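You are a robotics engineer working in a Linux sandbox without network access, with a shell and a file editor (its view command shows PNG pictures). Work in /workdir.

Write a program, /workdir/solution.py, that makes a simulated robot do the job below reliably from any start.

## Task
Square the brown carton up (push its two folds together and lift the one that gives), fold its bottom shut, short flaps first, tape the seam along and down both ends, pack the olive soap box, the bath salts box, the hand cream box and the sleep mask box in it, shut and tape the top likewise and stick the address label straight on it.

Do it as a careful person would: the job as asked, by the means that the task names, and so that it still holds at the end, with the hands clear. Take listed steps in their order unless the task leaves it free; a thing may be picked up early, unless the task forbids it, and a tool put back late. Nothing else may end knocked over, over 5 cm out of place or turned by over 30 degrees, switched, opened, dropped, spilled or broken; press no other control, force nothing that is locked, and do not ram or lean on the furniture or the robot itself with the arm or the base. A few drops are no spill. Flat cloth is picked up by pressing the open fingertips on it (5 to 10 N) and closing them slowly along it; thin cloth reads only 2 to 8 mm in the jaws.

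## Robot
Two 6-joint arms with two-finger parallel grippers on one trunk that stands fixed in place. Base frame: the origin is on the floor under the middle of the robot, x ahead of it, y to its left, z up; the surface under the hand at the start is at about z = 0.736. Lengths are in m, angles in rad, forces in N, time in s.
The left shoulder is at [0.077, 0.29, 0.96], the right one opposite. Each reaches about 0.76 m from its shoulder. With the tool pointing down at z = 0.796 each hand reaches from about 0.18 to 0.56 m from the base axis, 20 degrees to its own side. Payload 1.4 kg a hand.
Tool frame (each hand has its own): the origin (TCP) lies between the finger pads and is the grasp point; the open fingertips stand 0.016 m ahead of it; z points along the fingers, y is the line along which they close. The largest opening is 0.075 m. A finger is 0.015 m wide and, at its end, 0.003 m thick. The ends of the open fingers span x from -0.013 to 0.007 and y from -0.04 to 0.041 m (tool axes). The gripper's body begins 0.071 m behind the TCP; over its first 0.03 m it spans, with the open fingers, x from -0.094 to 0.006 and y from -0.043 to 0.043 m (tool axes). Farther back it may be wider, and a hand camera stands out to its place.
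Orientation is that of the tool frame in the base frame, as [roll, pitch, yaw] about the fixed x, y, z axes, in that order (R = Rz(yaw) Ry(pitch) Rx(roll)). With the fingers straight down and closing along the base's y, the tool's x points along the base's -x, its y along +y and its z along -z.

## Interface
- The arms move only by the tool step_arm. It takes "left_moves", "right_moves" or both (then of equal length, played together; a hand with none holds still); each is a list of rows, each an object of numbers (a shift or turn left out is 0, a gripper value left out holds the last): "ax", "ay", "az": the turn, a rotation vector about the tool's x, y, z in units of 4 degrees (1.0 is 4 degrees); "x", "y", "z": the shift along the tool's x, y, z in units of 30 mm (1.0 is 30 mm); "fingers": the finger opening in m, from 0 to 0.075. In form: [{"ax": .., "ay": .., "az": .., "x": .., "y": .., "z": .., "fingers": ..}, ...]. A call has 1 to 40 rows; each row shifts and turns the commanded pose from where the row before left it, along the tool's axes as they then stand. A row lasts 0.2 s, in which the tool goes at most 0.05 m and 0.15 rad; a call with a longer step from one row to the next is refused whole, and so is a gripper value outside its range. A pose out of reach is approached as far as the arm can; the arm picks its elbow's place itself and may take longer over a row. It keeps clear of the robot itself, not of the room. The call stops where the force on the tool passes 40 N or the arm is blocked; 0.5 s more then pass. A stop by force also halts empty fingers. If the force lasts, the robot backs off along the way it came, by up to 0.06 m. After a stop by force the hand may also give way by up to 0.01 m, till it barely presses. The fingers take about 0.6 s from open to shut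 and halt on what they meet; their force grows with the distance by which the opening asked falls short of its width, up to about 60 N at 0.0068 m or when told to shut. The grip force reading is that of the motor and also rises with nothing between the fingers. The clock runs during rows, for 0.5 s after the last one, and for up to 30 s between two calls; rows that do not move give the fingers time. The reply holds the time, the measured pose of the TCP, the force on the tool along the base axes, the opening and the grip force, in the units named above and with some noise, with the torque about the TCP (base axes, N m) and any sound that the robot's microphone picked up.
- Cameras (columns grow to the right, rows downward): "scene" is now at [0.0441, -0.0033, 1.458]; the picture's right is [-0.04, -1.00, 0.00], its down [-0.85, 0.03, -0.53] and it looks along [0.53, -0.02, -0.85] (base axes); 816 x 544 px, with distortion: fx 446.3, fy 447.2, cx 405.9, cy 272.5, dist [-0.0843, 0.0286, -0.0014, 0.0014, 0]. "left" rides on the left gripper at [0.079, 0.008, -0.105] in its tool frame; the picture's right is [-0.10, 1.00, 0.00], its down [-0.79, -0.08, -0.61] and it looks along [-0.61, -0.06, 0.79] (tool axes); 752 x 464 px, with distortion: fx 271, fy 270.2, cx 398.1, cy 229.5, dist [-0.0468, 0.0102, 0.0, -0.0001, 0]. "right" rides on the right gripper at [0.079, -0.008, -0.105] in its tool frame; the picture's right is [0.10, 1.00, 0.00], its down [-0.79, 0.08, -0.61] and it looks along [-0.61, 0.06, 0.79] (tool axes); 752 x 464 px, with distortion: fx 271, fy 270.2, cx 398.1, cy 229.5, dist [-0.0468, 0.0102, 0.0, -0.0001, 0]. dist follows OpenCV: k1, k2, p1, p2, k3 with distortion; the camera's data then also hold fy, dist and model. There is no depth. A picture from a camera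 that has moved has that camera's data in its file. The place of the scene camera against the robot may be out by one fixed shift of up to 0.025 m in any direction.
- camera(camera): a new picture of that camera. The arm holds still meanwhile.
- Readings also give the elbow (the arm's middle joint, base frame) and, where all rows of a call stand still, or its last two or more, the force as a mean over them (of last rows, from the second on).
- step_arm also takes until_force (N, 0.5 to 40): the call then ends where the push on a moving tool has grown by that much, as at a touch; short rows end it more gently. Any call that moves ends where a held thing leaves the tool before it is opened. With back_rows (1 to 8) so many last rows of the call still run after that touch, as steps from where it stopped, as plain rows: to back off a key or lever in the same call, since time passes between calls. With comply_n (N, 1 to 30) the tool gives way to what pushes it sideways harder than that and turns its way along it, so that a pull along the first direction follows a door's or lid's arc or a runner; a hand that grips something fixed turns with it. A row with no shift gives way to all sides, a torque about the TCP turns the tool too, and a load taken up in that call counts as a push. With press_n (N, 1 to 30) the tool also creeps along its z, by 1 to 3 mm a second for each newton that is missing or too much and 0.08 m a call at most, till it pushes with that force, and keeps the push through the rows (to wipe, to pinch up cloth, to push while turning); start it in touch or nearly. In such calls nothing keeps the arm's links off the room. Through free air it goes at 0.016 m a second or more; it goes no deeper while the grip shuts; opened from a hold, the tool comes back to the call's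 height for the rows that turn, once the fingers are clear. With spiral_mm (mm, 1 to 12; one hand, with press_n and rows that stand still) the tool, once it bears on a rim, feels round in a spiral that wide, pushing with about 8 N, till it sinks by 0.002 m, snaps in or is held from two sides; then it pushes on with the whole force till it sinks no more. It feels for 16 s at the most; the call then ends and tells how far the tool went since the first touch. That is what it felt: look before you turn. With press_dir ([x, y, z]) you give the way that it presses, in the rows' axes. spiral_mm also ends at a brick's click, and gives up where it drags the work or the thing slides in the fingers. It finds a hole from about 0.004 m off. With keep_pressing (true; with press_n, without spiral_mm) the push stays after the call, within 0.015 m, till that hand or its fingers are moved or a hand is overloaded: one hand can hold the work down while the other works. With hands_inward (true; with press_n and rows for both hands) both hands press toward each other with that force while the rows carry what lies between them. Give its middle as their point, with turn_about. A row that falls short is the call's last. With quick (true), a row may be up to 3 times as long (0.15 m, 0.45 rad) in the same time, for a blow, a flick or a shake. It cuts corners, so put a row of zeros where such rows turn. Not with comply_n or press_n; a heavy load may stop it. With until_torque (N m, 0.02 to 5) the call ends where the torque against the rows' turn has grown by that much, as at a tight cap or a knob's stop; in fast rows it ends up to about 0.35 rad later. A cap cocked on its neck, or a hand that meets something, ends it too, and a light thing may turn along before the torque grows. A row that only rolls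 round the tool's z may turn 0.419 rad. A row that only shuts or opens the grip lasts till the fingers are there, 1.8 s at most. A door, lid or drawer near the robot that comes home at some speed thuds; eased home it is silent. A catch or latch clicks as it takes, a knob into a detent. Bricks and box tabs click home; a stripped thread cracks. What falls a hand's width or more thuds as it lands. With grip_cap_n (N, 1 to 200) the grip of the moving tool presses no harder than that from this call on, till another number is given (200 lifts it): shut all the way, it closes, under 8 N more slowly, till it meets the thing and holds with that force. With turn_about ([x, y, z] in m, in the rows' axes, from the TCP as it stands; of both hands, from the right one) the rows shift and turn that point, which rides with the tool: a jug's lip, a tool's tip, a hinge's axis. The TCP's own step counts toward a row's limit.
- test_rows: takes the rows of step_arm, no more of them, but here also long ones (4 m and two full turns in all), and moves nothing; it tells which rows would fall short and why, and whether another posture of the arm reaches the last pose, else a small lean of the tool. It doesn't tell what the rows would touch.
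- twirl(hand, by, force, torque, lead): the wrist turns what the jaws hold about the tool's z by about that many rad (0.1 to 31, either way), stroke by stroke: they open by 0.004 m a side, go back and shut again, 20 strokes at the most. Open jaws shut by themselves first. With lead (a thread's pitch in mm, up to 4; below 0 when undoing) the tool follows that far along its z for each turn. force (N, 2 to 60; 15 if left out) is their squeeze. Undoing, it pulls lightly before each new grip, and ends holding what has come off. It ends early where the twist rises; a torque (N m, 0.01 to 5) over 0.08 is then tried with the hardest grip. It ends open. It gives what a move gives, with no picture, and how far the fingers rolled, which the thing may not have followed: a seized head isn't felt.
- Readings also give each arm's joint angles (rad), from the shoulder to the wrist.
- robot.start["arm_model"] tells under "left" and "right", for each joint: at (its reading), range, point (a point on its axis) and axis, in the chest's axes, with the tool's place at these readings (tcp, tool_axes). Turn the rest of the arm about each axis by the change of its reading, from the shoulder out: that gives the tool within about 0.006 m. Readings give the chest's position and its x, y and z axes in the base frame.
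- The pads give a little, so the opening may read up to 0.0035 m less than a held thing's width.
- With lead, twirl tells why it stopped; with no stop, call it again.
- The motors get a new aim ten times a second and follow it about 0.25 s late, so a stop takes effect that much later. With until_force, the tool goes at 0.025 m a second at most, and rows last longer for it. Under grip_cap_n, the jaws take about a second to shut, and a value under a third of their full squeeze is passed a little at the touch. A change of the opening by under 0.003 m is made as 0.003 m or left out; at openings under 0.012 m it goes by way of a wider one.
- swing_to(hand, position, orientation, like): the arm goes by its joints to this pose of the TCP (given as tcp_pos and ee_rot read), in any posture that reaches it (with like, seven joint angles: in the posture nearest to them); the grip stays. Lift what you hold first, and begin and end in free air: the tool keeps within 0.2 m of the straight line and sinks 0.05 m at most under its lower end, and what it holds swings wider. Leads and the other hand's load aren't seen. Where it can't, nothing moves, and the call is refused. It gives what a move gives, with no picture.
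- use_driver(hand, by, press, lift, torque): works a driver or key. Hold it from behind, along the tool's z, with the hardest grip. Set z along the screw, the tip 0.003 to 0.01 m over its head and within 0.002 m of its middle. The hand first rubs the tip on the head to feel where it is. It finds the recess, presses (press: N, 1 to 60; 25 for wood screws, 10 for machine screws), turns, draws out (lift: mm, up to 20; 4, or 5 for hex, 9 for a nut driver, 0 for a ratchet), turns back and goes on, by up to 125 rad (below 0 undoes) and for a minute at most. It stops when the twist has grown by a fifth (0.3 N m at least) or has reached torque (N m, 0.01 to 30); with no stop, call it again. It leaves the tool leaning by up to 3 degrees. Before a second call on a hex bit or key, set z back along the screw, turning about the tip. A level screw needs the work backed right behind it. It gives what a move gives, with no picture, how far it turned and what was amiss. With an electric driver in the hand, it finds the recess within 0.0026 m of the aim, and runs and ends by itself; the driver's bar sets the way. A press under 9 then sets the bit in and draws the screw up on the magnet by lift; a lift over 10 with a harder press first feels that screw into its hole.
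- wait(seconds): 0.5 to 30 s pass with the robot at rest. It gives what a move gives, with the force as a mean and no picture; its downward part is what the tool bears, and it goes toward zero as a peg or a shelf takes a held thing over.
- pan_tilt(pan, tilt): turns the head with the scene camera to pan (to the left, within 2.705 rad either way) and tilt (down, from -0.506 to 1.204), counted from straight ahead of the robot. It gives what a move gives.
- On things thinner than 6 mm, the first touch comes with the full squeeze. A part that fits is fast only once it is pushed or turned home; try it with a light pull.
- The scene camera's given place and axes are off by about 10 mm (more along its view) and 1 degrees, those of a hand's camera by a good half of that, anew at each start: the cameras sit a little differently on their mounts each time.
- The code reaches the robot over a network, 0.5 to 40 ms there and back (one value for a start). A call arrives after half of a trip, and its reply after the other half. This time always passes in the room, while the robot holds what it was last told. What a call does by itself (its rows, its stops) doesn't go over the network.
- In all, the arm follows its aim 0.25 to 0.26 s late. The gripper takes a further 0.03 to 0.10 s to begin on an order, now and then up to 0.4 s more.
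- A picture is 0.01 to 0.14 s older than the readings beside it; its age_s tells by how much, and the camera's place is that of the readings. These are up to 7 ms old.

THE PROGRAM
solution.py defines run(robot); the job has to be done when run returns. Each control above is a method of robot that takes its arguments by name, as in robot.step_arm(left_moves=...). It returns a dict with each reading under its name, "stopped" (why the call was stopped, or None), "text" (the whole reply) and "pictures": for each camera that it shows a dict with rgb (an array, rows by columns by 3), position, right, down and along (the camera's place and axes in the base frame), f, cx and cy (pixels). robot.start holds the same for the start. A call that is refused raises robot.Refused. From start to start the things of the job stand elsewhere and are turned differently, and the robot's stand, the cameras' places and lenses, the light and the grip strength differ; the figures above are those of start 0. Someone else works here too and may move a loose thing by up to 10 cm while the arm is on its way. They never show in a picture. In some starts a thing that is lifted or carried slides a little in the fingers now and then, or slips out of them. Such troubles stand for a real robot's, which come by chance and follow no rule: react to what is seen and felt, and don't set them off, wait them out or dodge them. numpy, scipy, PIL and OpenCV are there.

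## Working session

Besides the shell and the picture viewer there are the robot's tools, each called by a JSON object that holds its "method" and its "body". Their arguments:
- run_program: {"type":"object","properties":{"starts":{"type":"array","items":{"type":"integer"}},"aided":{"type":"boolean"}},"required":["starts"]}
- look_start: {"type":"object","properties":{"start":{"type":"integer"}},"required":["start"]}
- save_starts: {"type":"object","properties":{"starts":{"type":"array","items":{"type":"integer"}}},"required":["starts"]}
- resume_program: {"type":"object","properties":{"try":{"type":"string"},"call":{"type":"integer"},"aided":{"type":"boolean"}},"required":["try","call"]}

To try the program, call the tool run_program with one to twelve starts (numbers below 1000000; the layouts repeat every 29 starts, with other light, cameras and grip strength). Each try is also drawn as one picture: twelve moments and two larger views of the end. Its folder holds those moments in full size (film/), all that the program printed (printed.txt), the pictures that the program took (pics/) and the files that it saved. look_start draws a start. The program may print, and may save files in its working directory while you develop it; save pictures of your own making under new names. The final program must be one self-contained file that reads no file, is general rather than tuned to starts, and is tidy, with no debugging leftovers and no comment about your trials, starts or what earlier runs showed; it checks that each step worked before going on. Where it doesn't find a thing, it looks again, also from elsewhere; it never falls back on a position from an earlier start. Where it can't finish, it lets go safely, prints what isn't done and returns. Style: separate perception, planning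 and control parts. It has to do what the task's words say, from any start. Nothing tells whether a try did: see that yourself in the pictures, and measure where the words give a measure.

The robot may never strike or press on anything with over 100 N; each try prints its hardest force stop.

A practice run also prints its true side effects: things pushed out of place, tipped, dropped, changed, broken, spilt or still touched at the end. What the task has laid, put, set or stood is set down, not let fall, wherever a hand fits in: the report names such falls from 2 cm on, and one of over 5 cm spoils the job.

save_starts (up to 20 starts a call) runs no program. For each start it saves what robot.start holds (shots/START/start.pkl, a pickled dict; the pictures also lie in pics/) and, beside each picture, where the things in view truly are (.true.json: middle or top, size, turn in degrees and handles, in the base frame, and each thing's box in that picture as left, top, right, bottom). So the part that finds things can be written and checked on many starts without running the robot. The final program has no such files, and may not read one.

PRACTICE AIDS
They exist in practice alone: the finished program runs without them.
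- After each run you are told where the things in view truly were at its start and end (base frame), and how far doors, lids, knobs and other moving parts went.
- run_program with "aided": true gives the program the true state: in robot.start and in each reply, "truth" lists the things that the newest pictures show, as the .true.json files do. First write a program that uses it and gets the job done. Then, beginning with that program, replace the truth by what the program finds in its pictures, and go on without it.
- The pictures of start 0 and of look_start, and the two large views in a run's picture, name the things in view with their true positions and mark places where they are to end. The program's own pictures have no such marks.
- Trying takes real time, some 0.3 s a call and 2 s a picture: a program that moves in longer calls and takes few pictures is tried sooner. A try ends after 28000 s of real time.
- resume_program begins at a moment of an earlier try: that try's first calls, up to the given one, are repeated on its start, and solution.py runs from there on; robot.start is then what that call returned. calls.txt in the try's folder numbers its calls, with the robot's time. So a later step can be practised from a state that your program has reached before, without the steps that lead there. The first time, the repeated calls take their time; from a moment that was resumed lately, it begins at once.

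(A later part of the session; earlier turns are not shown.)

```bash
cd /workdir && sed -n 420,800p src/60_moves.py
```

```text
    Its nose stays on the table while it swivels in a light grip into line with the fingers, and again after the wrist has rolled it."""
    pitch, point, nose = do.choose(25, 40, 55), HANDLE[0][0] - 0.015 * X, vec(0.15, 0.0, -0.025)
    first, last = ((point, tool(0, do.choose(0, 25, 45), roll)) for roll in (yaw, yaw + 180))
    in_line, goal = (point, tool(0, 90, yaw + 180)), gun_spot(do, gun, np.eye(3))

    def swivelling(gun, lying, raised):
        return [compose(gun, swung(blend(lying, raised, t), nose, t * rad(pitch) * Y)) for t in np.linspace(0.2, 1, 5)]

    gun = take_gun(do, gun, compose(ABOUT_HANDLE, first), most=10)
    rising, sinking = swivelling(compose(gun, ABOUT_HANDLE), first, compose(ABOUT_HANDLE, in_line)), swivelling(goal, last, in_line)[::-1]
    do.bear("right", Load(weight=GUN_WEIGHT / 2))
    do.move(0.012, right=rising)
    do.take("right", 2 * HANDLE[1][1], gun_load(in_line))
    do.move(0.012, right=above(rising[-1], 0.06))
    do.travel(right=above(sinking[0], 0.06))
    do.move(0.012, right=sinking[0])
    do.take("right", 2 * HANDLE[1][1], Load(weight=GUN_WEIGHT / 2), 10)
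    do.move(0.012, right=sinking[1:])
    lay_gun(do, goal, last)
    return goal


def taping_grip(do):
    """The right hand's pose on the gun for taping; the wrist reaches it only if the gun lies well turned to the left."""
    return vec(-0.06, HANDLE[0][0][1], -0.003), tool(180, do.choose(-15, 0, 8))


def tape(do, carton, gun):
    grip = taping_grip(do)
    gun = take_gun(do, gun, grip, carton.panels())
    do.move(0.025, right=above(compose(gun, grip), 0.08))
    carton, grip = run_tape(do, carton, grip)
    do.bear("right", gun_load(grip))
    do.travel(right=above(compose(gun, grip), 0.05))
    lay_gun(do, gun, grip, carton.panels())
    return carton


def run_tape(do, carton, grip):
    """Press the long flaps shut and tape up the right end, along the seam and down the left end, where the blade cuts."""
    wall, top, felt = END + 0.0125, TOP + 0.0125, 0.0

    def roller(x, z, elevation, force=(0.0, 0.0, 0.0)):
        pose = holding((x + felt, 0.0, z), rot_y(rad(elevation)) @ rot_x(SQUARE), ROLLER)
        return pushing(compose(compose(carton.pose, pose), grip), carton.pose[1] @ force)

    def roll(*where, **left):
        do.move(0.008, steer=["right"], right=roller(*where), **left)

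    rising, falling = do.choose(100, 108, 114), do.choose(34, 40, 43)
    do.among(carton.panels())
    do.bear("right", gun_load(grip, ROLLER))
    do.travel(right=roller(wall + 0.035, 0.01, rising))
    grip = do.see("gun_grip", grip)
    do.bear("right", gun_load(grip, ROLLER))

    press = partial(touching, carton.pose, R=slanting(carton.pose, do.choose(35, 45, 60)))
    do.travel(OPEN, left=press((-0.075, 0.0, TOP + 0.08)))
    do.see("carton", carton)
    do.among(carton.panels(but=ENDS + SIDES))
    shut = carton.shut(UPPER)
    do.move(0.012, left=press((-0.075, 0.0, TOP + (0.0 if shut else 0.04)), force=(0, 0, 0 if shut else -5)))
    do.move(0.012, {"left": 0.035}, left=press((-0.075, 0.0, TOP), force=(0, 0, -12)))
    carton = do.see("carton", carton.folded(ENDS + SIDES, 90))
    do.among(carton.panels())

    do.move(0.015, settle=["right"], right=roller(wall + 0.012, -0.003, rising))
    roll(wall, -0.003, rising, -5 * X, left=press((-0.075, 0.0, TOP), force=(3, 0, -12)))
    roll(wall, 0.022, rising, -5 * X)
    felt = np.clip(do.see("lags", {"right": np.zeros(3)})["right"] @ carton.pose[1][:, 0] + 0.001, -0.015, 0.015)
    roll(wall, 0.042, rising, -4 * X)
    roll(wall, top + 0.004, 104, left=press((-0.075, 0.0, TOP), force=(0, 0, -12)))
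    for x in (0.1, 0.097):
        roll(x, top + 0.004, 100)
    roll(0.097, top, 98, -7 * UP)
    roll(0.06, top, 90, -7 * UP)

    do.move(0.025, left=press((-0.115, 0.0, TOP + 0.05)))
    R = carton.pose[1] @ tool(do.choose(-90, -35, 20), do.choose(20, 50, 62), do.choose(-100, -25, 50))
    steady = partial(touching, carton.pose, (do.choose(-0.09, -0.06, 0.05), do.choose(0.05, 0.06, 0.066), TOP), R)
    do.travel(0.0, left=above(backed(steady(), 0.03), 0.01))
    for x in (0.02, -0.03, -0.07):
        roll(x, top, 80 + 200 * x, -7 * UP)
    do.move(0.012, left=[steady(), steady((0, 0, -12))])
    roll(-0.102, top, 62, -6 * UP)
    roll(-0.104, top + 0.002, 62)
    roll(-wall - 0.006, top + 0.002, 55)
    roll(-wall - 0.006, 0.04, falling)
    for z, elevation in ((0.04, falling), (0.018, falling), (-0.003, falling), (-0.003, 52), (-0.003, 58)):
        roll(-wall, z, elevation, 4.5 * X, left=steady((-3, 0, -12)))
    roll(-wall - 0.03, -0.003, 56, left=steady((0, 0, -10)))
    do.move(0.02, left=[steady(), above(backed(steady(), 0.03), 0.01)])
    do.rest("left")
    return carton, grip


# ---- Turning the carton over, and moving it

LAYING_LIFTS, RIGHTING_LIFTS = (0.15, 0.165, 0.135, 0.096), (0.11, 0.127, 0.103, 0.0765)


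def roll_over(do, carton, height, lifts):
    """Pinch the carton's end walls between the closed fingertips, and roll it a quarter turn away from the robot at these heights.

    The pinch is on the robot's side of its centre of weight, so that it can slip only the way it is to go."""
    R = {hand: rot_x(rad(do.choose(35, 65, 95))) @ tool(0, SIDE[hand] * do.choose(35, 50, 66), do.choose(-105, -90, -75)) for hand in HANDS}

    def tips(pose, gap, force, down=0.0):
        return {hand: touching(pose, -SIDE[hand] * (END + gap) * X, pose[1] @ R[hand], SIDE[hand] * force * X - down * pose[1][2]) for hand in HANDS}

    start = compose((place(carton.pose, -0.012 * UP), rot_z(heading(carton.pose[1][:, 0]))), (-0.012 * Y, np.eye(3)))
    goal = spot(do, height, -115, -88, -60)
    way = [compose(blend((vec(*start[0][:2], height), start[1]), goal, t), (lift * UP, rot_x(-rad(angle))))
           for t, angle, lift in zip((0.4, 1, 1, 1), (10, 45, 80, 88), lifts)]
    do.among(carton.panels())
    do.travel(0.0, **tips(start, 0.025, 0))
    do.see("carton", carton)
    do.move(0.01, **tips(start, 0, 0))
    do.move(0.01, **tips(start, 0, 11))
    do.among([])
    for pose in way[:-1]:
        do.move(0.015, **tips(pose, 0, 11, -0.5))
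    for gap, force, down in ((0, 11, 1.5), (0, 0, 0), (0.025, 0, 0)):
        do.move(0.01, **tips(way[-1], gap, force, down))
    carton = carton.moved(start, compose(goal, (lifts[-1] * UP, rot_x(-SQUARE))))
    do.fit_in(above(goal, 0.03), CARTON_BALLS, FEET)
    do.fit_in((place(carton.pose, -0.045 * UP), goal[1]), CARTON_BALLS, [(0.0, 0.05, 0.0)])
    return carton


def lay_down(do, carton, height):
    carton = roll_over(do, carton, height, LAYING_LIFTS)
    do.ahead(roll_over, carton, height, RIGHTING_LIFTS)
    return carton


def set_upright(do, carton, height, following):
    carton = roll_over(do, carton, height, RIGHTING_LIFTS).inverted()
    do.ahead(following, carton)
    return carton


def shift_shut(do, carton, following):
    """Slide the carton, whose upper end is shut, to where a manoeuvre can follow."""
    goal = spot(do, carton.pose[0][2], -115, -80, -35)
    way = [blend(carton.pose, goal, t)[:2] for t in (1 / 3, 2 / 3, 1)]
    for pose in way:
        do.fit_in(pose, CARTON_BALLS, FEET)
    slide_carton(do, carton, (carton.pose, vec(END, SHORT / 2 + BOARD, TOP)), way)
    do.ahead(following, carton.at(goal))
    return carton.at(goal)


def shift_open(do, carton, following, wall):
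    """Take the open carton by the flap of a wall, and draw it to where a manoeuvre can follow."""
    hand = "left" if wall in (LEFT, NEAR) else "right"
    own = vec(do.choose(-0.42, -0.1, 0.3) * (LONG, SHORT)[wall % 2], 0.0, FLAP - 0.018), tool(0, do.choose(-35, 15, 75), 180 * (wall >= FAR))

    def grip(carton):
        return compose(carton.flap(wall), own)

    do.among(carton.panels())
    do.travel(0.04, **{hand: backed(grip(carton), 0.06)})
    carton = do.see("carton", carton)
    do.among(carton.panels(but=[wall]))
    do.move(0.015, **{hand: grip(carton)})
    do.take(hand, BOARD)
    return draw(do, carton, hand, grip, following, -115, -80, -30)


def shifts(carton, following):
    """The manoeuvres that move the carton, as it now is, to where another can follow."""
    if not carton.stands():
        ways = [shift_flat] if carton.angle < rad(17) else []
    elif carton.shut(UPPER):
        ways = [shift_shut]
    else:
        ways = [partial(shift_open, wall=wall) for wall in range(4) if carton.flaps[UPPER, wall] < rad(62 if wall in SIDES else 30)]
    return [partial(way, carton=carton, following=following) for way in ways]


# ---- Packing

QUARTERS = ((-1, 1), (1, 1), (-1, -1), (1, -1))
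GENTLE = 14


def box_grip(do, half, *leans):
    """A hand's pose on one of the goods, which it holds across its width."""
    return holding((do.choose(-1, 0, 1) * (half[0] - 0.016), 0.0, max(half[2] - 0.024, 0.006 - half[2])), tool(0, do.choose(*leans)))


def pick_box(do, hand, name, box, grip, around):
    """Take one of the goods. The fingers may come at it askew and nudge its neighbours, and draw it out sideways."""
    (pose, half), opening = box, min(2 * box[1][1] + 0.024, OPEN)
    askew = compose((do.choose(-0.5, 0.0, 0.5) * (opening / 2 - half[1]) * Y, rot_x(rad(do.choose(-12, 0, 12)))), grip)
    aside = vec(do.choose(-0.05, 0.0, 0.05), do.choose(-0.05, 0.0, 0.05), 0.0)

    def at(shift, height):
        return compose(pose, shifted(askew, shift + height * UP))

    do.among([box] + around)
    do.travel(opening, **{hand: at(aside * X, 0.06)})
    pose = do.see("box", pose, name, half, hand)
    do.among([(pose, half)] + around)
    do.mind(2 * box_gaps(stacked(around), place(at(0, 0), TIP + np.outer((-1, 1), opening / 2 * Y))).min() - 0.006)
    do.move(0.02, settle=[hand], **{hand: at(0.8 * aside * X, 0.04)})
    do.move(0.012, **{hand: at(0, 0)})
    do.take(hand, 2 * half[1], load_of(grip, filling(half, 0.012), 1.0), GENTLE)
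    do.among(around)
    do.move(0.02, **{hand: [at(0.8 * aside, 0.018), at(aside, 0.05)]})


def put_box(do, hand, box, grip, entry, around, look=lambda: None):
    """Bring a box down from a height to its place, and let go of it. It may come down on an edge, and rock flat."""
    tilt = rad(do.choose(-26, 0, 26))
    pose = compose(box[0], compose(((0.003 + abs(tilt) * box[1][1]) * UP, rot_x(tilt)), grip))
    over = (pose[0] + (do.choose(-0.04, 0.0, 0.04), do.choose(-0.04, 0.0, 0.04), entry),
            turn(rad([do.choose(-25, 0, 25), do.choose(-25, 0, 25), 0.0])) @ pose[1])
    way = [(pose[0] + (over[0] - pose[0]) * (t * t, t * t, t), blend(pose, over, t * t)[1]) for t in (1.0, 0.75, 0.5, 0.3, 0.15)]
    do.among(around)
    do.travel(**{hand: over})
    look()
    try:
        do.move(0.015, settle=[hand], **{hand: way[1:3]})
        do.move(0.01, steer=[hand], **{hand: way[3:] + [pose]})
        do.move(0.01, **{hand: pushing(pose, -1.5 * UP)})
        do.release(hand, 0.009)
    finally:
        do.withdraw(hand, way[::-1])


def put_in(do, hand, half, grip, carton, packed, loose=()):
    """Set a box down in the next quarter of the carton; it and those packed before are given in the carton's frame.

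    The far row goes close to its wall, and gives way up to that when the fingers bring the near row."""
    quarter = QUARTERS[len(packed)]
    x = half[0] + do.choose(0.003, 0.008, 0.015)
    y = SHORT / 2 - half[1] - do.choose(0.007, 0.009, 0.012) if quarter[1] > 0 else do.choose(-0.04, -0.025, -0.005)
    box = (vec(quarter[0] * x, y, half[2] - SHORT_HINGE + BOARD / 2), rot_z(np.pi * (quarter[0] > 0))), half
    walls = [(compose(pose, (-0.034 * Y, np.eye(3))), size + (0.0, 0.03, 0.0)) for pose, size in carton.panels()[:8]]
    do.mind(1.0, *(box_gaps(stacked([other]), corners((box[0], half + 0.002 * Y))).min() for other in packed))

    def look():
        do.see("carton", carton)
        do.among(walls + within_frame(carton.pose, [(shifted(pose, 0.008 * Y * (pose[0][1] > 0)), size) for pose, size in packed]))

    put_box(do, hand, within_frame(carton.pose, [box])[0], grip, 0.19, carton.panels() + list(loose), look)
    return box


def try_packing(do, carton, halves, hand, packed=()):
    """A rehearsal of packing boxes of these half sizes. The right hand needs room beside the carton, where it is handed them."""
    do.mind(-0.1 * (carton.pose[0][1] + 0.16) if hand == "right" else 1.0)
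    for half in halves:
        do.take(hand, 2 * half[1])
        packed = [*packed, put_in(do, hand, half, box_grip(do, half, -30, -10, 20), carton, packed)]


def pack(do, carton, hand, name, box, packed, loose):
    grip = box_grip(do, box[1], -30, -10, 20)
    pick_box(do, hand, name, box, grip, carton.panels() + loose)
    return put_in(do, hand, box[1], grip, carton, packed, loose)


def move_box(do, hand, name, box, goal, around):
    grip = box_grip(do, box[1], -40, 0, 45)
    pick_box(do, hand, name, box, grip, around)
    put_box(do, hand, (goal, box[1]), grip, 0.06, around)
    return goal


def draw_box(do, hand, name, box):
    """Slide one of the goods out of a tight spot, to where it can be taken."""
    shift = vec(do.choose(-0.2, -0.06, 0.1), do.choose(-0.12, 0.0, 0.12), 0.0)
    way = [shifted(box[0], t * shift) for t in (0.3, 0.65, 1.0)]
    for pose in way:
        do.fit_in(pose, filling(box[1] - 0.008, 0.008), CORNERS[::2] * box[1])
    slide(do, box, way, {hand: (0.0, 0.0)}, partial(do.see, "box", box[0], name, box[1], hand))
    do.ahead(lambda do: pick_box(do, hand, name, (way[-1], box[1]), box_grip(do, box[1], -40, 0, 45), TRUNK))
    return way[-1]


# ---- Labelling

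LABEL_SPOT = vec(0.0, -0.037, TOP), np.eye(3)
DROOP, EYE = 13, vec(0.045, 0.0, 1.46)        # how far the held label sags, and about where the scene camera is
LABEL_LOAD = Load(np.array([(0.0, 0.0, 0.075, 0.05)]))


def pinch(label, hold, x, z, pitch):
    """The left hand's pose at the label's free end; `hold` is its turn and its offset across the label."""
    return compose(label, holding((x, hold[1], z), tool(hold[0], pitch, 90)))


def take_label(do, carton, label):
    """Peel the label off its feeder by its free end; gives the hold on it."""
    hold, pitch = (do.choose(-25, 0, 25), do.choose(-0.015, 0.0, 0.015)), do.choose(52, 65, 75)
    do.mind(0.25 * (box_gaps(stacked([carton.bounds()]), place(label, [(-0.13, -0.03, 0.0)])).min() - 0.05))
    do.among(carton.panels() + within_frame(label, [FEEDER]))
    do.travel(0.036, left=pinch(label, hold, -0.075, 0.002, pitch))
    at = partial(pinch, do.see("label", label), hold, pitch=pitch)
    do.move(0.012, settle=["left"], left=[at(-0.07, -0.003), at(-0.039, -0.003)])
    do.take("left", 0.0, most=30)
    do.move(0.008, left=[at(-0.044, 0.017), at(-0.059, 0.057)])
    do.move(0.015, left=at(-0.099, 0.137))
    do.bear("left", LABEL_LOAD)
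    hold = 0.78 * hold[0], hold[1]    # as it comes off, the label swings toward the line of the fingers
    do.ahead(lay_label, carton, hold)
    return hold


def show_label(do, carton, hold):
    """Show the label to the scene camera, in front of the carton; gives the hold that is seen."""
    top = place(carton.pose, (do.choose(-0.05, 0.0, 0.05), 0.0, TOP))
    R = rot_z(heading(top - EYE)) @ rot_y(-np.arccos(unit(EYE - top)[2]))
    label = top + do.choose(0.15, 0.25, 0.4) * (EYE - top), R @ rot_z(rad(do.choose(-110, -70, -30))) @ rot_y(rad(do.choose(0, 10, 35)))
    grip = pinch(label, hold, -0.039, 0.0, 90 + DROOP)
    do.among(carton.panels())
    do.bear("left", LABEL_LOAD)
    do.travel(left=grip)
    tip, R = compose(invert(do.see("held_label", label)), (place(grip, TIP), grip[1]))
    return deg(heading(R[:, 2])), tip[1]


def dabbing(do):
    """The right hand's rotation for dabbing, in the label's axes."""
    return tool(do.choose(-22, 0, 22), -do.choose(5, 25, 45), 180)


def dabs(label, R, *places):
    """The right hand's poses as it dabs the label down at some places along it."""
    return [touching(label, (x, 0.0, z), label[1] @ R, -force * UP) for x in places for z, force in ((0.014, 0), (0, 0), (0, 7), (0.014, 0))]


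def lay_label(do, carton, hold):
    """Lay the label on the near half of the top and dab its far end down."""
    pitch, R = do.choose(52, 60, 66), dabbing(do)

    def goal():
        return compose(carton.pose, LABEL_SPOT)

    def at(*points):
        return [pinch(goal(), hold, x, z, pitch) for x, z in points]

    do.among(carton.panels())
    do.bear("left", LABEL_LOAD)
    do.travel(0.045, right=above(dabs(goal(), R, 0.12)[0], 0.035))
    do.travel(left=at((-0.013, 0.11))[0])
    carton = do.see("carton", carton)
    do.bear("left", Load())
    do.move(0.01, left=at((-0.013, 0.062), (-0.029, 0.04), (-0.038, 0.012)))
    do.move(0.015, right=dabs(goal(), R, 0.04, 0.015)[:-1])
    do.release("left", 0.014)
    do.move(0.01, left=at((-0.075, 0.018), (-0.13, 0.06)))
    do.move(0.015, right=above(dabs(goal(), R, 0.015)[0], 0.03))


def smooth_label(do, carton, label):
    way = dabs(label, dabbing(do), 0.045, 0.022, 0.0, -0.022, -0.045)
    do.among(carton.panels())
    do.travel(0.045, right=above(way[0], 0.02))
    do.see("carton", carton)
    do.move(0.015, right=way + [above(way[-1], 0.02)])


# ---- Getting clear after a trouble

def back_off(do, hand, pose, work):
    """Lift a hand from where it is."""
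    back = backed(pose, do.choose(0.0, 0.04, 0.06))
    do.among(work)
    do.move(0.015, **{hand: [back, above(back, do.choose(0.0, 0.05, 0.06))]})


def put_back(do, hand, source):
    do.travel(**{hand: above(source, 0.06)})
    do.move(0.012, **{hand: above(source, 0.002)})
```

```bash
cd /workdir && cat src/80_job.py
```

```text
# ======================================================================================
# The job
# ======================================================================================

ASIDE = {"left": (vec(0.18, 0.52, 1.0), tool(55, 10)), "right": (vec(0.17, -0.55, 1.0), tool(-60, 10))}
ROUGH_TABLE_HEIGHT = 0.736
ATTEMPTS = 8
SQUEEZES = ((0.0027, 0.002, (22, 27)), (0.0033, 0.001, (22, 28)), (0.002, 0.003, (22, 28, 33)))    # how deep each hand pushes, and how hard


class Bench:
    """What is known of the things on the table, and looking for them."""

    righted = False

    def __init__(self, rig, senses):
        self.rig, self.senses = rig, senses
        self.table = self.carton = self.gun = self.label = self.label_hold = None
        self.goods, self.packed = {}, {}

    def things(self, *but):
        if self.carton is None:
            return []
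        named = {name: [box] for name, box in self.goods.items()}
        named["carton"] = [self.carton.bounds()]
        named["gun"] = within_frame(self.gun, GUN_BOXES)
        named["label"] = within_frame(self.label, [FEEDER]) + [(self.label, LABEL_HALF)]
        return [box for name, boxes in named.items() if name not in but for box in boxes]

    def space(self, *but):
        return Space(self.rig, self.table, self.things(*but))

    def rest(self):
        for hand in HANDS:
            go(self.rig, self.table, self.things("carton") + self.carton.panels(), hand, self.rig.arm[hand].joints(WATCH[hand]), 0.0)

    def tour(self, hand, *stops):
        """Views by a hand's camera from some lists of joint angles."""
        views = []
        for pending in stops:
            while pending:
                goal = pending.pop(int(np.abs(pending - self.rig.joints(hand)).sum(1).argmin()))
                with suppress(Unfinished):
                    go(self.rig, self.table, self.things(), hand, goal, margins=[0.05])
                    views.append(self.rig.look(hand))
        go(self.rig, self.table, self.things(), hand, self.rig.arm[hand].joints(ASIDE[hand]), margins=(0.05, 0.03))
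        return views

    def survey(self):
        """Look at the table with all cameras, calibrate the robot on the flat carton, and find the things."""
        rig, senses = self.rig, self.senses
        for hand in HANDS:
            rig.anchor(hand)
        rig.sweep(fingers=dict.fromkeys(HANDS, OPEN), **{hand: [rig.arm[hand].joints(ASIDE[hand])] for hand in HANDS})
        rig.turn_head(-0.2, 1.0)
        first = [Picture(rig.look(), plan_grid(0.01, ROUGH_TABLE_HEIGHT)[25:55, 50:130].reshape(-1, 3))]
        self.table = senses.table = Table(first[0], ROUGH_TABLE_HEIGHT)
        flat = found(find_flat_carton(first[0], self.table), "flat carton")
        self.table.carve(first, [(flat, FLAT_HALF + 0.008)])
        goods = [point for name in GOODS for point in spot_goods(name, first, self.table)[:1]]
        beside = {"left": np.median(goods or [flat[0] + 0.35 * Y], 0), "right": (find_gun(first, self.table) or shifted(flat, -0.3 * Y))[0]}
        views = [first[0].view]
        for hand in HANDS:
            space = Space(rig, self.table, [])
            views += self.tour(hand, space.viewpoints(hand, flat[0], 8), space.viewpoints(hand, beside[hand], 3, (0.3, 0.4)))
        views.append(rig.look())
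        flat = senses.calibrate(views, flat)
        self.table = senses.table = Table(senses.picture(views[-1]), flat[0][2])
        pictures = [senses.picture(view) for view in views]
        senses.usual = {camera: np.median([picture.base for picture in pictures if picture.view.name == camera], 0) for camera in CAMERAS}
        self.goods = {name: found(find_goods(name, pictures, self.table), name) for name in GOODS}
        self.gun = found(find_gun(pictures, self.table), "tape gun")
        self.label = found(find_label(pictures, self.table), "label")
        self.carton = lying(flat, rad(2))
        self.table.carve(pictures, self.things("carton") + within_frame(self.gun, [GUN_ROOM])
                         + [(flat, FLAT_HALF), (self.label, LABEL_HALF + 0.03 * UP)])
        self.rest()

    def find(self, name, finder, places):
        """What finder(pictures) gives; if that is nothing, the hands' cameras look at some places from elsewhere."""
        self.rest()
        pictures = self.senses.pictures()
        thing = finder(pictures)
        for hand in HANDS:
            if thing is None:
                views = self.tour(hand, *(self.space().viewpoints(hand, point, 2, (0.28, 0.42), 0.05) for point in places))
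                pictures += map(self.senses.picture, views + [self.rig.look()])
                thing = finder(pictures)
                self.rest()
        return found(thing, name)

    def find_carton(self, expected):
        self.carton, guesses = expected, [expected] + ways_to_rest(expected, self.table.height, self.righted)
        self.carton = self.find("carton", lambda pictures: find_carton(self.senses.sights(pictures), guesses, doubts_at_rest), [expected.pose[0]])

    def find_gun(self, expected):
        self.gun = expected
        self.gun = self.find("tape gun", partial(find_gun, table=self.table), [expected[0]])

    def find_box(self, name, expected):
        """Find one of the goods that is not yet packed, on the table or in the carton; if it has moved, from close by."""
        self.goods[name] = known = expected, self.goods[name][1]
        places = [expected[0], self.carton.pose[0]]

        def finder(pictures):
            close = len(pictures) > len(CAMERAS)
            box = find_goods(name, pictures, self.table, known, tumbled=close)
            self.goods[name] = box or known
            places[0] = self.goods[name][0][0]
            return box if close or box and apart(box[0], expected)[0] < 0.012 else None

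        self.goods[name] = box = self.find(name, finder, places)
        if self.carton.shut(LOWER) and (np.abs(local(self.carton.pose, box[0][0])) < (LONG / 2, SHORT / 2, 1.0)).all():
            self.packed[name] = within_frame(invert(self.carton.pose), [self.goods.pop(name)])[0]

    def find_all(self):
        """Find the things anew: any of them may have been moved."""
        self.find_carton(self.carton)
        self.find_gun(self.gun)
        for name, (pose, _) in list(self.goods.items()):
            self.find_box(name, pose)
        if not self.label_hold or fit_label(self.senses.pictures(), self.label):
            self.label, self.label_hold = self.find("label", partial(find_label, table=self.table), [self.label[0]]), None


def merit(plan, wanted):
    """0 for a plan with the room wanted, and less by what it lacks; what is to follow may have a little less."""
    return min(plan.ease(with_following=False) - wanted, 0) + min(plan.ease() - wanted + TIGHT, 0)


def both_ways(box):
    return [((box[0][0], box[0][1] @ rot_z(half)), box[1]) for half in (0, np.pi)]


class Job(Bench):
    """The steps of the job. Each goes on from how the things are, and raises Unfinished unless it sees that it is done."""

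    attempt, hints = 0, ()

    # ---- Planning and making room

    def wanted_room(self):
        return TIGHT * (0.6 + self.attempt % 2)

    def plan(self, handled, *manoeuvres, attempts=2):
        return best_plan(self.space(*handled), manoeuvres, attempts, self.wanted_room(), self.hints)

    def perform(self, plan):
        if plan.ease(with_following=False) < -TIGHT * (1 + self.attempt / 2):
            raise Unfinished("the arms have no room for it")
        do, self.hints = Performance(self.rig, self.senses, plan), plan.hints()
        try:
            return plan.manoeuvre(do)
        except Unfinished:
            do.let_go()
            raise

    def arrange(self, handled, *groups):
        """A plan from the first of some groups of manoeuvres that has room enough, for which the goods and the gun are moved if need be."""
        loose, options = tuple(name for name in ("gun", *self.goods) if name not in handled), []
        for manoeuvres, ignored in itertools.product(filter(None, groups), dict.fromkeys([(), tuple(self.goods), loose])):
            plan = self.plan([*handled, *ignored], *manoeuvres, attempts=3 + self.attempt)
            options.append((merit(plan, self.wanted_room()) - TIGHT / 3 * len(options), plan, ignored))
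            if max(option[0] for option in options) >= -TIGHT / 3 * len(options):
                break
        _, plan, ignored = max(options, key=lambda option: option[0])

        def ease_with(boxes):
            return plan.within(Space(self.rig, self.table, plan.space.things + boxes)).ease() - min(plan.ease(), TIGHT)

        for name in ignored:
            if ease_with(within_frame(self.gun, GUN_BOXES) if name == "gun" else [self.goods[name]]) < -0.001:
                (self.lay_gun_ready if name == "gun" else partial(self.lay_box_aside, name))(
                    lambda boxes: ease_with([(pose, half + 0.01) for pose, half in boxes]) > -0.001)
        return plan.within(self.space(*handled))

    def work_on_carton(self, manoeuvre, *handled, most_shifts=1):
        """Perform a manoeuvre on the carton, after shifting that to a better place if need be."""
        for shifts_left in range(most_shifts, -1, -1):
            direct = partial(manoeuvre, carton=self.carton)
            plan = self.arrange(["carton", *handled], [direct], shifts_left and shifts(self.carton, manoeuvre))
            if plan.manoeuvre is direct:
                return self.perform(plan)
            self.find_carton(self.perform(plan))

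    def work_on_gun(self, *manoeuvres):
        """Perform one of some manoeuvres on the gun, after bringing that to a better place if need be."""
        manoeuvres = [partial(manoeuvre, yaw=yaw) for yaw in (0, 180) for manoeuvre in manoeuvres]

        def plan(*ways):
            return self.plan(["gun"], *(partial(way, gun=self.gun) for way in ways), attempts=2 + self.attempt)

        for shifts_left in (2, 1, 0):
            best = direct = plan(*manoeuvres)
            for shifting in ([partial(shift_gun, yaw=yaw, following=one) for yaw in (0, 180) for one in (manoeuvres[0], manoeuvres[-1])],
                             [partial(draw_gun, yaw=yaw) for yaw in (0, 180)]):
                if shifts_left and best.ease() < -TIGHT / 2:
                    best = max(best, plan(*shifting), key=Plan.ease)
            self.find_gun(self.perform(best))
            if best is direct:
                return

    def move_gun(self, *goals):
        self.work_on_gun(*(partial(move_gun, goal=goal) for goal in goals))

    def ease_of_taking(self, gun):
        return Plan(self.space("gun", "carton"), lambda do: take_gun(do, gun, taping_grip(do))).ease()

    def lay_gun_ready(self, harmless=lambda boxes: True):
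        """Lay the gun out of the way and, if it can be, so that it can be taken for taping."""
        def places(wish):
            return self.space("gun").free_places(wish, (0.06, 0.06, 0.3), GUN_BALLS, GUN_FEET, 0.012)

        ready = (gun for gun in places((vec(0.46, -0.58, self.gun[0][2]), rot_z(rad(40))))
                 if all(self.ease_of_taking(swung(gun, gun[0], yaw * UP)) > TIGHT for yaw in (-0.08, 0.08)))
        goals = (gun for gun in itertools.chain(ready, places(self.gun)) if harmless(within_frame(gun, GUN_BOXES)))
        self.move_gun(*itertools.islice(goals, 5))

    def neighbours(self, name):
        return [box for other, box in self.goods.items() if other != name]

    def lay_box(self, name, wish, suits):
        """Lay one of the goods near a point, in a place for which suits(box) holds."""
        def takings():
            return [dict(hand=hand, name=name, box=box) for box in both_ways(self.goods[name]) for hand in self.hands_for(box[0][0])]

        def moving():
            return self.plan(["carton", *self.goods], *(partial(move_box, **taking, goal=goal, around=self.carton.panels() + self.neighbours(name))
                                                        for pair in goals for taking in takings() for goal, _ in pair), attempts=1)

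        (middle, _), half = self.goods[name]
        places = (pose for spread, margin in (((0.08, 0.08, 2.0), 0.02), ((0.08, 0.2, 2.0), 0.012), ((0.1, 0.5, 2.0), 0.01)) for pose in
                  self.space(name).free_places((vec(*wish, middle[2]), np.eye(3)), spread, filling(half, 0.012), CORNERS[::2] * half, margin))
        goals = list(itertools.islice((both_ways((pose, half)) for pose in places if any(map(suits, both_ways((pose, half))))), 4))
        plan = moving()
        if plan.ease() < 0:
            drawing = self.plan([name], *(partial(draw_box, **taking) for taking in takings()), attempts=3)
            if drawing.ease() > plan.ease():
                self.find_box(name, self.perform(drawing))
                plan = moving()
        self.find_box(name, self.perform(plan))

    def lay_box_aside(self, name, harmless):
        """Lay one of the goods out of the way, where it can easily be taken."""
        space, around = self.space("carton", *self.goods), self.carton.panels() + self.neighbours(name)
        self.lay_box(name, (0.36, 0.25), lambda box: any(
            Plan(space, lambda do: pick_box(do, hand, name, box, box_grip(do, box[1], -30, -10, 20), around)).ease() > 0
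            for hand in self.hands_for(box[0][0])) and harmless([box]))

    def hands_for(self, point):
        """The hands that reach a point on the table with ease, or else the nearer one."""
        distances = {hand: norm((point - self.rig.arm[hand].shoulder)[:2]) for hand in HANDS}
        return [hand for hand in HANDS if distances[hand] < max(0.52, min(distances.values()) + 0.03)]

    # ---- The steps

    def square_up(self):
        if not self.carton.stands() and self.carton.angle < rad(17):
            *depths, forces = SQUEEZES[self.attempt % len(SQUEEZES)]
            self.find_carton(self.work_on_carton(partial(open_up, depths=dict(zip(HANDS, depths)), forces=forces)))
            if self.carton.angle < rad(17):
                raise Unfinished("it has stayed flat")
        if not self.carton.stands():
            self.find_carton(self.work_on_carton(stand_up))
        if not self.carton.stands():
            raise Unfinished("it does not stand")

    def fold(self):
        """Fold the upper flaps so far that they can be pressed shut."""
        def folded(walls, degrees):
            return self.carton.flaps[UPPER, list(walls)].min() > rad(degrees) and abs(self.carton.angle - SQUARE) < rad(8)

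        tallest = max((2 * half[2] for _, half in self.packed.values()), default=0.0)
        deepest = min(90 + deg(np.arcsin(min((2 * SHORT_HINGE - BOARD - tallest) / FLAP, 1.0))), DEEPEST)
        for manoeuvre, walls, degrees in ((tuck, [LEFT], 50), (fold, range(4), 28)):
            if not folded(walls, degrees):
                self.find_carton(self.work_on_carton(partial(manoeuvre, deepest=deepest)))
            if not folded(walls, degrees):
                raise Unfinished("the flaps have sprung back")

    def taped(self):
        shares = tape_shares(self.senses.pictures(), self.carton) if self.carton.shut(UPPER) else []
        return min((share - least for share, least in zip(shares, (0.45, 0.7, 0.7)) if share is not None), default=-1.0) >= 0

    def seal(self):
        if self.taped():
            return
        if self.ease_of_taking(self.gun) < TIGHT / 2:
            self.lay_gun_ready()
        self.fold()
        self.find_carton(self.work_on_carton(partial(tape, gun=self.gun), "gun"))
        if not self.taped():
            raise Unfinished("the tape does not hold all the way")

    def turn_over(self):
        height, halves = self.table.height, [self.goods[name][1] for name in GOODS]
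        if self.carton.stands() and self.carton.shut(UPPER):
            self.find_carton(self.work_on_carton(partial(lay_down, height=height)))
        if not self.carton.stands():
            self.righted = True
            self.find_carton(self.perform(self.plan(["carton"], *(
                partial(set_upright, carton=self.carton, height=height, following=partial(try_packing, halves=halves, hand=hand))
                for hand in HANDS), attempts=1)))
        if not (self.carton.stands() and self.carton.shut(LOWER)):
            raise Unfinished("it does not stand on its bottom")

    def pack(self, name):
        """Pack one of the goods; first the carton or the box is moved, if no hand can both take it and put it in."""
        def packing(hand, box):
            return partial(pack, carton=self.carton, hand=hand, name=name, box=box, packed=packed, loose=self.neighbours(name))

        packed, handled = list(self.packed.values()), ["carton", *self.goods]
        for moves_left in (2, 1, 0) * (name in self.goods):
            box = self.goods[name]
            trials = [partial(try_packing, halves=[box[1]], hand=hand, packed=packed) for hand in HANDS]
            trial = self.plan(["carton"], *(partial(one, carton=self.carton) for one in trials))
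            taker, enough, self.hints = trial.manoeuvre.keywords["hand"], min(trial.ease(), TIGHT) - 0.002, trial.chosen
            plan = self.plan(handled, *(packing(hand, one) for hand in self.hands_for(box[0][0]) for one in both_ways(box)), attempts=1)
            if plan.ease() > max(enough, 0) or not moves_left:
                self.packed[name] = self.perform(plan)
                del self.goods[name]
                return self.find_carton(self.carton)
            if trial.ease() > 0 or moves_left == 1:
                space = self.space(*handled)
                self.lay_box(name, (0.38, 0.2 if taker == "left" else -0.02), lambda box: taker in self.hands_for(box[0][0])
                             and Plan(space, packing(taker, box), trial.chosen).ease() > enough)
            else:
                self.find_carton(self.perform(self.plan(["carton"], *(shift for one in trials for shift in shifts(self.carton, one)))))

    def stick_label(self):
        if not self.label_hold:
            self.label_hold = self.work_on_carton(partial(take_label, label=self.label), "label")
        if self.rig.load["left"].source:
            hold = self.work_on_carton(partial(show_label, hold=self.label_hold), most_shifts=0)
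            self.work_on_carton(partial(lay_label, hold=hold), most_shifts=0)
        self.find_carton(self.carton)
        goal = compose(self.carton.pose, LABEL_SPOT)
        label = self.find("label on the carton", partial(fit_label, guess=goal, spread=(0.015, 0.015, 0.0005, 0.1)), [goal[0]])
        self.work_on_carton(partial(smooth_label, label=label), most_shifts=0)
        self.rest()
        if apart(label, goal)[1] > rad(8):
            print("The label is not straight.")

    def return_gun(self):
        self.move_gun(self.senses.gun_home)
        near(self.gun, self.senses.gun_home, "tape gun")

    def steps(self):
        return [("finding the things", self.survey), ("squaring the carton up", self.square_up),
                ("shutting and taping the bottom", self.seal), ("turning the carton over", self.turn_over),
                *(("packing the " + name, partial(self.pack, name)) for name in GOODS),
                ("shutting and taping the top", self.seal), ("sticking the label on", self.stick_label),
                ("putting the tape gun back", self.return_gun)]

    def carry_out(self, name, step):
        """Try a step until it is done; gives whether it is."""
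        for self.attempt in range(ATTEMPTS):
            try:
                if self.attempt and self.carton:
                    self.find_all()
                    if self.gun[1][2, 2] < 0:
                        self.work_on_gun(right_gun)
                step()
                return True
            except Unfinished as trouble:
                print("Trouble with %s: %s." % (name, trouble))
        return False


def run(robot):
    rig = Rig(robot)
    job = Job(rig, Senses(rig))
    undone = list(itertools.dropwhile(lambda step: job.carry_out(*step), job.steps()))
    if len(undone) > 1 and job.senses.gun_home and job.carry_out(*undone[-1]):
        undone.pop()
    print("Not done: %s." % ", ".join(name for name, _ in undone) if undone else "All done.")
```

```bash
cd /workdir && cat src/50_plan.py src/55_rehearse.py
```

```text
# ======================================================================================
# Planning: what is in the way, and ways round it
# ======================================================================================

TRUNK = [((vec(*middle), np.eye(3)), vec(*half)) for middle, half in (
    ((-0.1, 0.0, 0.6), (0.249, 0.512, 0.287)), ((-0.03, 0.0, 1.2), (0.072, 0.052, 0.3)), ((0.0, 0.0, 1.45), (0.112, 0.102, 0.102)))]
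GUARD = 0.018       # the robot keeps its commanded poses this far from its trunk and from each other


def box_gaps(boxes, centres):
    """The distance of each point from each box, below 0 inside; boxes by points."""
    middles, axes, halves = boxes
    beyond = np.abs((centres[None] - middles[:, None]) @ axes) - halves[:, None]
    return norm(np.maximum(beyond, 0), axis=2) + np.minimum(beyond.max(2), 0)


def filling(halves, radius):
    """Balls (x, y, z, radius) that fill a box round the origin."""
    axes = [np.linspace(-half, half, 1 + int(np.ceil(half / max(0.8 * radius, 0.01)))) for half in np.maximum(np.subtract(halves, radius), 0)]
    return np.array(list(itertools.product(*axes, [radius])))


def arms_apart(*postures):
    """By how much the two arms are farther apart than they must be."""
    return min((cdist(a[0], b[0]) - b[1] - a[1][:, None]).min() - least for a, b, least in zip(*postures, (0.008, GUARD)))


class Space:
    """The room that the arms have: between the table, the robot itself and the things, given as boxes."""

    def __init__(self, rig, table, boxes, **widths):
        self.arm, self.load, self.table, self.things, self.boxes = rig.arm, dict(rig.load), table, boxes, stacked(TRUNK + boxes)
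        self.columns = stacked(TRUNK + [(pose, half + (np.abs(pose[1][2]) > 0.7)) for pose, half in boxes])
        self.widths = {hand: max(widths.get(hand, 0.0), rig.width(hand)) for hand in HANDS}
        self.poses = {hand: rig.aim[hand][:2] for hand in HANDS}
        self.trunk, self.resting = stacked(TRUNK), {hand: self.posture(hand, rig.joints(hand)) for hand in HANDS}

    def posture(self, hand, q, width=None, load=None, push=np.zeros(3)):
        """An arm's balls, where they truly are and where the robot is told to have them."""
        arm, width, load = self.arm[hand], self.widths[hand] if width is None else width, load or self.load[hand]
        told = arm.to_reading(q) + (arm.strain(q, load, push) if push.any() else 0)
        return arm.balls(q, width, load), NOMINAL[hand].balls(told, width)

    def clearance(self, centres, radii, sideways=False):
        """The least distance of some balls to the things and the trunk."""
        return (np.minimum(self.table.clearance(centres), box_gaps(self.columns if sideways else self.boxes, centres).min(0)) - radii).min()

    def guard_room(self, hand, centres, radii):
        """How much farther than the robot demands an arm is from the trunk, and its hand from its own upper arm."""
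        shoulder = NOMINAL[hand].shoulder
        own = (cdist(centres[:-14], np.vstack([centres[-5:], shoulder, shoulder - 0.05 * UP])).min(1) - radii[:-14]).min() - 0.04
        return min(own, (box_gaps(self.trunk, centres) - radii).min()) - GUARD

    def gaps(self, hand, q):
        """The least distances of an arm to each of the things, and of what it carries to the table's edge."""
        (centres, radii), told = posture = self.posture(hand, q)
        return np.append((box_gaps(self.boxes, centres) - radii).min(1), [
            (self.table.clearance(centres) - radii).min(), (centres[:, 2] - radii).min() - self.table.height, self.guard_room(hand, *told),
            arms_apart(posture, self.resting[OTHER[hand]]), self.table.inset(centres[:1 + len(self.load[hand].balls)]).mean() if self.load[hand].weight else 1])

    def route(self, hand, start, goal, margin=0.02):
        """Joint angles to pass on the way from start to goal: over the things, else along two random trees; or None."""
        arm, gaps = self.arm[hand], partial(self.gaps, hand)
        ends = [(q, np.minimum(margin, gaps(q)) - 0.002) for q in (start, goal)]

        def reach(a, b):
            """How far it is free from a toward b, as a fraction."""
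            count = 1 + int(np.abs((b - a) * (1, 1, 1, 0.6, 0.5, 0.4)).max() / 0.035)
            for k in range(1, count + 1):
                q = a + (b - a) * k / count
                if (gaps(q) < np.minimum(*(least + 0.03 * norm(q - end) for end, least in ends)).clip(max=margin)).any():
                    return (k - 1) / count
            return 1.0

        for lifts in sorted(itertools.product((0.0, 0.06, 0.13, 0.2), repeat=2), key=sum):
            raised = [above(arm.forward(q), lift) for q, lift in zip((start, goal), lifts) if lift]
            way = [start, *map(arm.joints, raised), goal]
            if all(arm.slack(pose) > 0.02 for pose in raised) and all(reach(a, b) == 1 for a, b in zip(way, way[1:])):
                return way[1:]
        rng, trees = np.random.default_rng(0), [[[start]], [[goal]]]
        low, high = JOINT_MIN + arm.offset + 0.03, JOINT_MAX + arm.offset - 0.03
        low[2] = 0.45
        for attempt in range(600):
            target = np.clip(rng.normal(start + (goal - start) * rng.random(), 0.25 + attempt / 300), low, high)
            for tree in trees[::1 - 2 * (attempt % 2)]:
                branch = min(tree, key=lambda branch: norm(branch[-1] - target))
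                part = reach(branch[-1], target)
                if part == 0:
                    break
                target = branch[-1] + (target - branch[-1]) * part
                tree.append(branch + [target])
            if part == 1:
                stops = trees[0][-1] + trees[1][-1][-2::-1]
                stops = [a + (b - a) * t for a, b in zip(stops, stops[1:]) for t in (0, 1 / 3, 2 / 3)] + [goal]
                way = [0]
                while way[-1] < len(stops) - 1:
                    way.append(next((k for k in range(len(stops) - 1, way[-1] + 1, -1)
                                     if reach(stops[way[-1]], stops[k]) == 1), way[-1] + 1))
                return [stops[k] for k in way[1:]]
        return None

    def viewpoints(self, hand, target, count, distances=(0.28, 0.48), margin=0.06):
        """Joint angles, as unlike each other as can be, at which a hand's camera sees a point beside its own fingers."""
        rng, good = np.random.default_rng(1), []
        eye, along, down = vec(0.079, 0.008 * SIDE[hand], -0.105), vec(-0.61, -0.06 * SIDE[hand], 0.79), vec(-0.79, 0.0, -0.61)
        for tried in range(12000):
            R = tool(rng.uniform(-130, 130), rng.uniform(-10, 60), rng.uniform(-70, 70))
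            sight = R @ unit(along + rng.uniform(-0.5, -0.2) * down + rng.uniform(-0.4, 0.4) * Y)
            pose = holding(target - rng.uniform(*distances) * max(1, 0.75 + tried / 16000) * sight, R, eye)
            if sight[2] < -0.5 and self.arm[hand].slack(pose) > 0.12 and self.gaps(hand, self.arm[hand].joints(pose)).min() > margin:
                good.append(self.arm[hand].joints(pose))
            if len(good) > count * max(15 - tried / 400, 4):
                break
        chosen = good[:1]
        while len(chosen) < min(count, len(good)):
            chosen.append(good[cdist(good, chosen).min(1).argmax()])
        return chosen

    def free_places(self, wish, spread, balls, feet, margin):
        """Level poses on the table, the nearest to a wish first, in which a thing's balls are clear of the others."""
        for z in sorted(np.random.default_rng(2).normal(0, 1, (1500, 3)), key=norm):
            pose = wish[0] + (*(z[:2] * spread[:2]), 0.0), rot_z(z[2] * spread[2]) @ wish[1]
            if self.table.inset(place(pose, feet)).min() > 0.012 and self.clearance(place(pose, balls[:, :3]), balls[:, 3], True) > margin:
                yield pose


# ======================================================================================
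# Planning: rehearsing a manoeuvre to find its free choices
# ======================================================================================
# A manoeuvre is a function of an actor, `do`. It is played many times on a Rehearsal, which only notes how much room
# the arms have, and then once on a Performance, which moves the robot.

WATCH = {"left": (vec(0.42, 0.21, 1.22), tool(-52, 66, 72)), "right": (vec(0.34, -0.51, 1.05), tool(30, 64, 204))}
ROOMY, TIGHT, HOPELESS = 0.012, 0.004, -0.035     # the room that is aimed at, that which will do, and that which is given up


class Actor:
    """What a manoeuvre tells about its circumstances, and the choices that were made for it."""

    def __init__(self, chosen):
        self.chosen, self.asked, self.stage, self.work = chosen, Counter(), 0, []

    def key(self, bounds):
        self.asked[bounds, self.stage] += 1
        return bounds + (self.asked[bounds, self.stage], self.stage)

    def choose(self, low, usual, high):
        """A number that the planner may pick."""
        return self.chosen.get(self.key((low, usual, high)), usual)

    def among(self, boxes):
        """Name the boxes of the work: the fingertips and loads may touch them, and the hands come close."""
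        self.work = list(boxes)

    def ahead(self, manoeuvre, *arguments):
        """Name a manoeuvre that is to follow, and must be left room."""

    def mind(self, *eases):
        """Name further distances that must be kept above 0."""

    def fit_in(self, pose, balls, feet=()):
        """Name a pose of the work in which its balls must be clear of the things and its feet on the table."""


class Rehearsal(Actor):
    """Plays a manoeuvre in the mind. `seen` holds what its first looks showed; what came before them is done with."""

    def __init__(self, space, chosen, seen, memory):
        super().__init__(chosen)
        self.space, self.seen, self.memory = space, list(seen), memory
        self.free, self.eases, self.own_count = [], [], None
        self.poses, self.widths, self.loads = dict(space.poses), dict(space.widths), dict(space.load)
        self.among([])

    def key(self, bounds):
        key = super().key(bounds)
        self.free += [key] * (not self.seen)
        return key

    def among(self, boxes):
        self.work = stacked(list(boxes) or TRUNK)
        self.work_key = hash(b"".join(part.tobytes() for part in self.work))

    def see(self, sense, expected, *details):
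        return self.seen.pop(0) if self.seen else expected

    def ahead(self, manoeuvre, *arguments):
        self.own_count, self.stage = self.own_count or len(self.eases), self.stage + 1
        self.rest(*HANDS)
        manoeuvre(self, *arguments)

    def room(self, hand, pose):
        """The room of an arm at a pose in several respects, and its posture there."""
        width, load, push = self.widths[hand], self.loads[hand], push_of(pose)
        key = hand, width, self.work_key, hash(b"".join(part.tobytes() for part in (*pose, load.balls)))
        if key not in self.memory:
            arm, held = self.space.arm[hand], len(load.balls)
            q, short = arm.inverse(pose)
            (centres, radii), told = posture = self.space.posture(hand, q, width, load, push)
            q = q + arm.strain(q, load, push) if push.any() else q
            allowed = np.full(len(radii), ROOMY - TIGHT)
            allowed[:held + 2 * len(FINGER_BALLS)] = [ROOMY] * held + 2 * [1.0 if z > -0.02 else ROOMY for z in FINGER_BALLS[:, 2]]
            gaps = (self.space.clearance(centres, radii), self.space.guard_room(hand, *told),
                    (centres[:, 2] - radii + allowed).min() - self.space.table.height, (box_gaps(self.work, centres) - radii + allowed).min())
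            self.memory[key] = np.append(0.1 * arm.margins(q, short), gaps), posture
        return self.memory[key]

    def reach(self, poses, parts=1):
        """Note the least room on the way to some poses, tried at so many points."""
        eases = []
        for part in range(0 if self.seen else parts, 0, -1):
            now = {hand: pose if part == parts else blend(self.poses[hand], pose, part / parts) for hand, pose in poses.items()}
            rooms = {hand: self.room(hand, pose) for hand, pose in {**self.poses, **now}.items()}
            eases.append(np.concatenate([rooms[hand][0] for hand in poses] + [[arms_apart(rooms["left"][1], rooms["right"][1])]]))
        self.eases += [np.min(eases, 0)] if eases else []
        self.poses.update(poses)

    def mind(self, *eases):
        self.eases += [] if self.seen else [vec(*eases)]

    def fit_in(self, pose, balls, feet=()):
        pose = above(pose, self.space.table.height + 0.02 - pose[0][2]) if len(feet) else pose
        self.mind(self.space.clearance(place(pose, balls[:, :3]), balls[:, 3], sideways=len(feet) > 0),
                  *self.space.table.inset(place(pose, np.reshape(feet, (-1, 3)))))

    def travel(self, fingers=None, **poses):
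        for hand, pose in poses.items():
            self.widths[hand] = self.widths[hand] if fingers is None else fingers
            self.reach({hand: pose})

    def rest(self, *hands):
        for hand in hands:
            self.poses[hand], self.widths[hand] = WATCH[hand], 0.0

    def move(self, step, fingers=None, hold=0, steer=(), settle=(), **ways):
        self.widths.update(fingers or {})
        ways = {hand: way if isinstance(way, list) else [way] for hand, way in ways.items()}
        for leg in range(max(map(len, ways.values()))):
            poses = {hand: way[min(leg, len(way) - 1)] for hand, way in ways.items()}
            self.reach(poses, 1 + int(max(norm(pose[0] - self.poses[hand][0]) for hand, pose in poses.items()) / 0.055))

    def grip(self, **openings):
        self.move(0.0, openings, **{hand: self.poses[hand] for hand in openings})

    def take(self, hand, thickness, load=Load(), most=200):
        self.widths[hand], self.loads[hand] = thickness, load

    def bear(self, hand, load):
        self.loads[hand] = load

    def withdraw(self, hand, way):
        self.move(0.0, **{hand: way})

    def release(self, hand, by):
        self.loads[hand] = Load()
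        self.grip(**{hand: min(self.widths[hand] + by, OPEN)})


class Plan:
    """A manoeuvre with the choices that give it the most room."""

    def __init__(self, space, manoeuvre, chosen=()):
        self.space, self.manoeuvre, self.chosen, self.seen, self.memory = space, manoeuvre, dict(chosen), [], {}

    def within(self, space):
        """The same plan among other things."""
        return Plan(space, self.manoeuvre, self.chosen)

    def hints(self):
        """The choices as the manoeuvre that follows asks for them."""
        return {**self.chosen, **{(*key[:-1], key[-1] - 1): value for key, value in self.chosen.items() if key[-1]}}

    def rehearse(self, chosen=()):
        rehearsal = Rehearsal(self.space, {**self.chosen, **dict(chosen)}, self.seen, self.memory)
        self.manoeuvre(rehearsal)
        return rehearsal

    def ease(self, with_following=True):
        """The least room in what is left to do; below 0 it fails."""
        rehearsal = self.rehearse()
        return min((eases.min() for eases in rehearsal.eases[:None if with_following else rehearsal.own_count]), default=ROOMY)

    def improve(self, attempt=0, rounds=25):
        """Improve the choices that are still open: from those so far; in later attempts after a leap in one, or in all at random."""
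        keys = self.rehearse().free
        if not keys:
            return
        low, usual, high = np.array(keys)[:, :3].T

        def shortfalls(z):
            x = low + (z - 1) * (high - low)
            rehearsal = self.rehearse(zip(keys, x))
            eases, own = np.concatenate(rehearsal.eases), sum(map(len, rehearsal.eases[:rehearsal.own_count]))
            lacks = (np.maximum(ROOMY - eases, 0) + 4 * np.maximum(TIGHT - eases, 0)) / ROOMY
            return np.r_[lacks[:own], 3 * np.arcsinh(lacks[own:] / 3), (x - usual) / (high - low)]

        now = 1 + np.clip((vec(*(self.chosen.get(key, key[1]) for key in keys)) - low) / (high - low), 0.01, 0.99)
        start, before = np.clip(now + np.random.default_rng(attempt).normal(0, 0.25 * min(attempt, 1), len(keys)), 1.01, 1.99), shortfalls(now)
        if attempt % 2:
            leaps = [np.where(one, end, now) for one in np.eye(len(keys)) for end in (1.1, 1.9)]
            start = min(leaps, key=lambda z: shortfalls(z) ** 2 @ np.where(before > 1, 1, 0.05))
        fit = least_squares(shortfalls, start, bounds=(1, 2), diff_step=0.003, ftol=0.01, xtol=0.001, max_nfev=rounds)
        if 2 * fit.cost < before @ before:
            self.chosen.update(zip(keys, low + (fit.x - 1) * (high - low)))
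        self.memory.clear()


def best_plan(space, manoeuvres, attempts=1, wanted=TIGHT, hints=()):
    """The plan for one of some manoeuvres that has room enough, else for that with the most. Hints are earlier choices."""
    plans = [max((Plan(space, manoeuvre, chosen) for chosen in ({}, hints)), key=lambda plan: min(plan.ease(), wanted)) for manoeuvre in manoeuvres]
    if not plans:
        raise Unfinished("there is no room for it")
    for attempt, plan in itertools.product(range(attempts), sorted(plans, key=lambda plan: -min(plan.ease(), -ROOMY))):
        if (HOPELESS if attempt else -np.inf) < plan.ease() < ROOMY:
            plan.improve(attempt)
        if plan.ease() > wanted:
            return plan
    return max(plans, key=Plan.ease)
```

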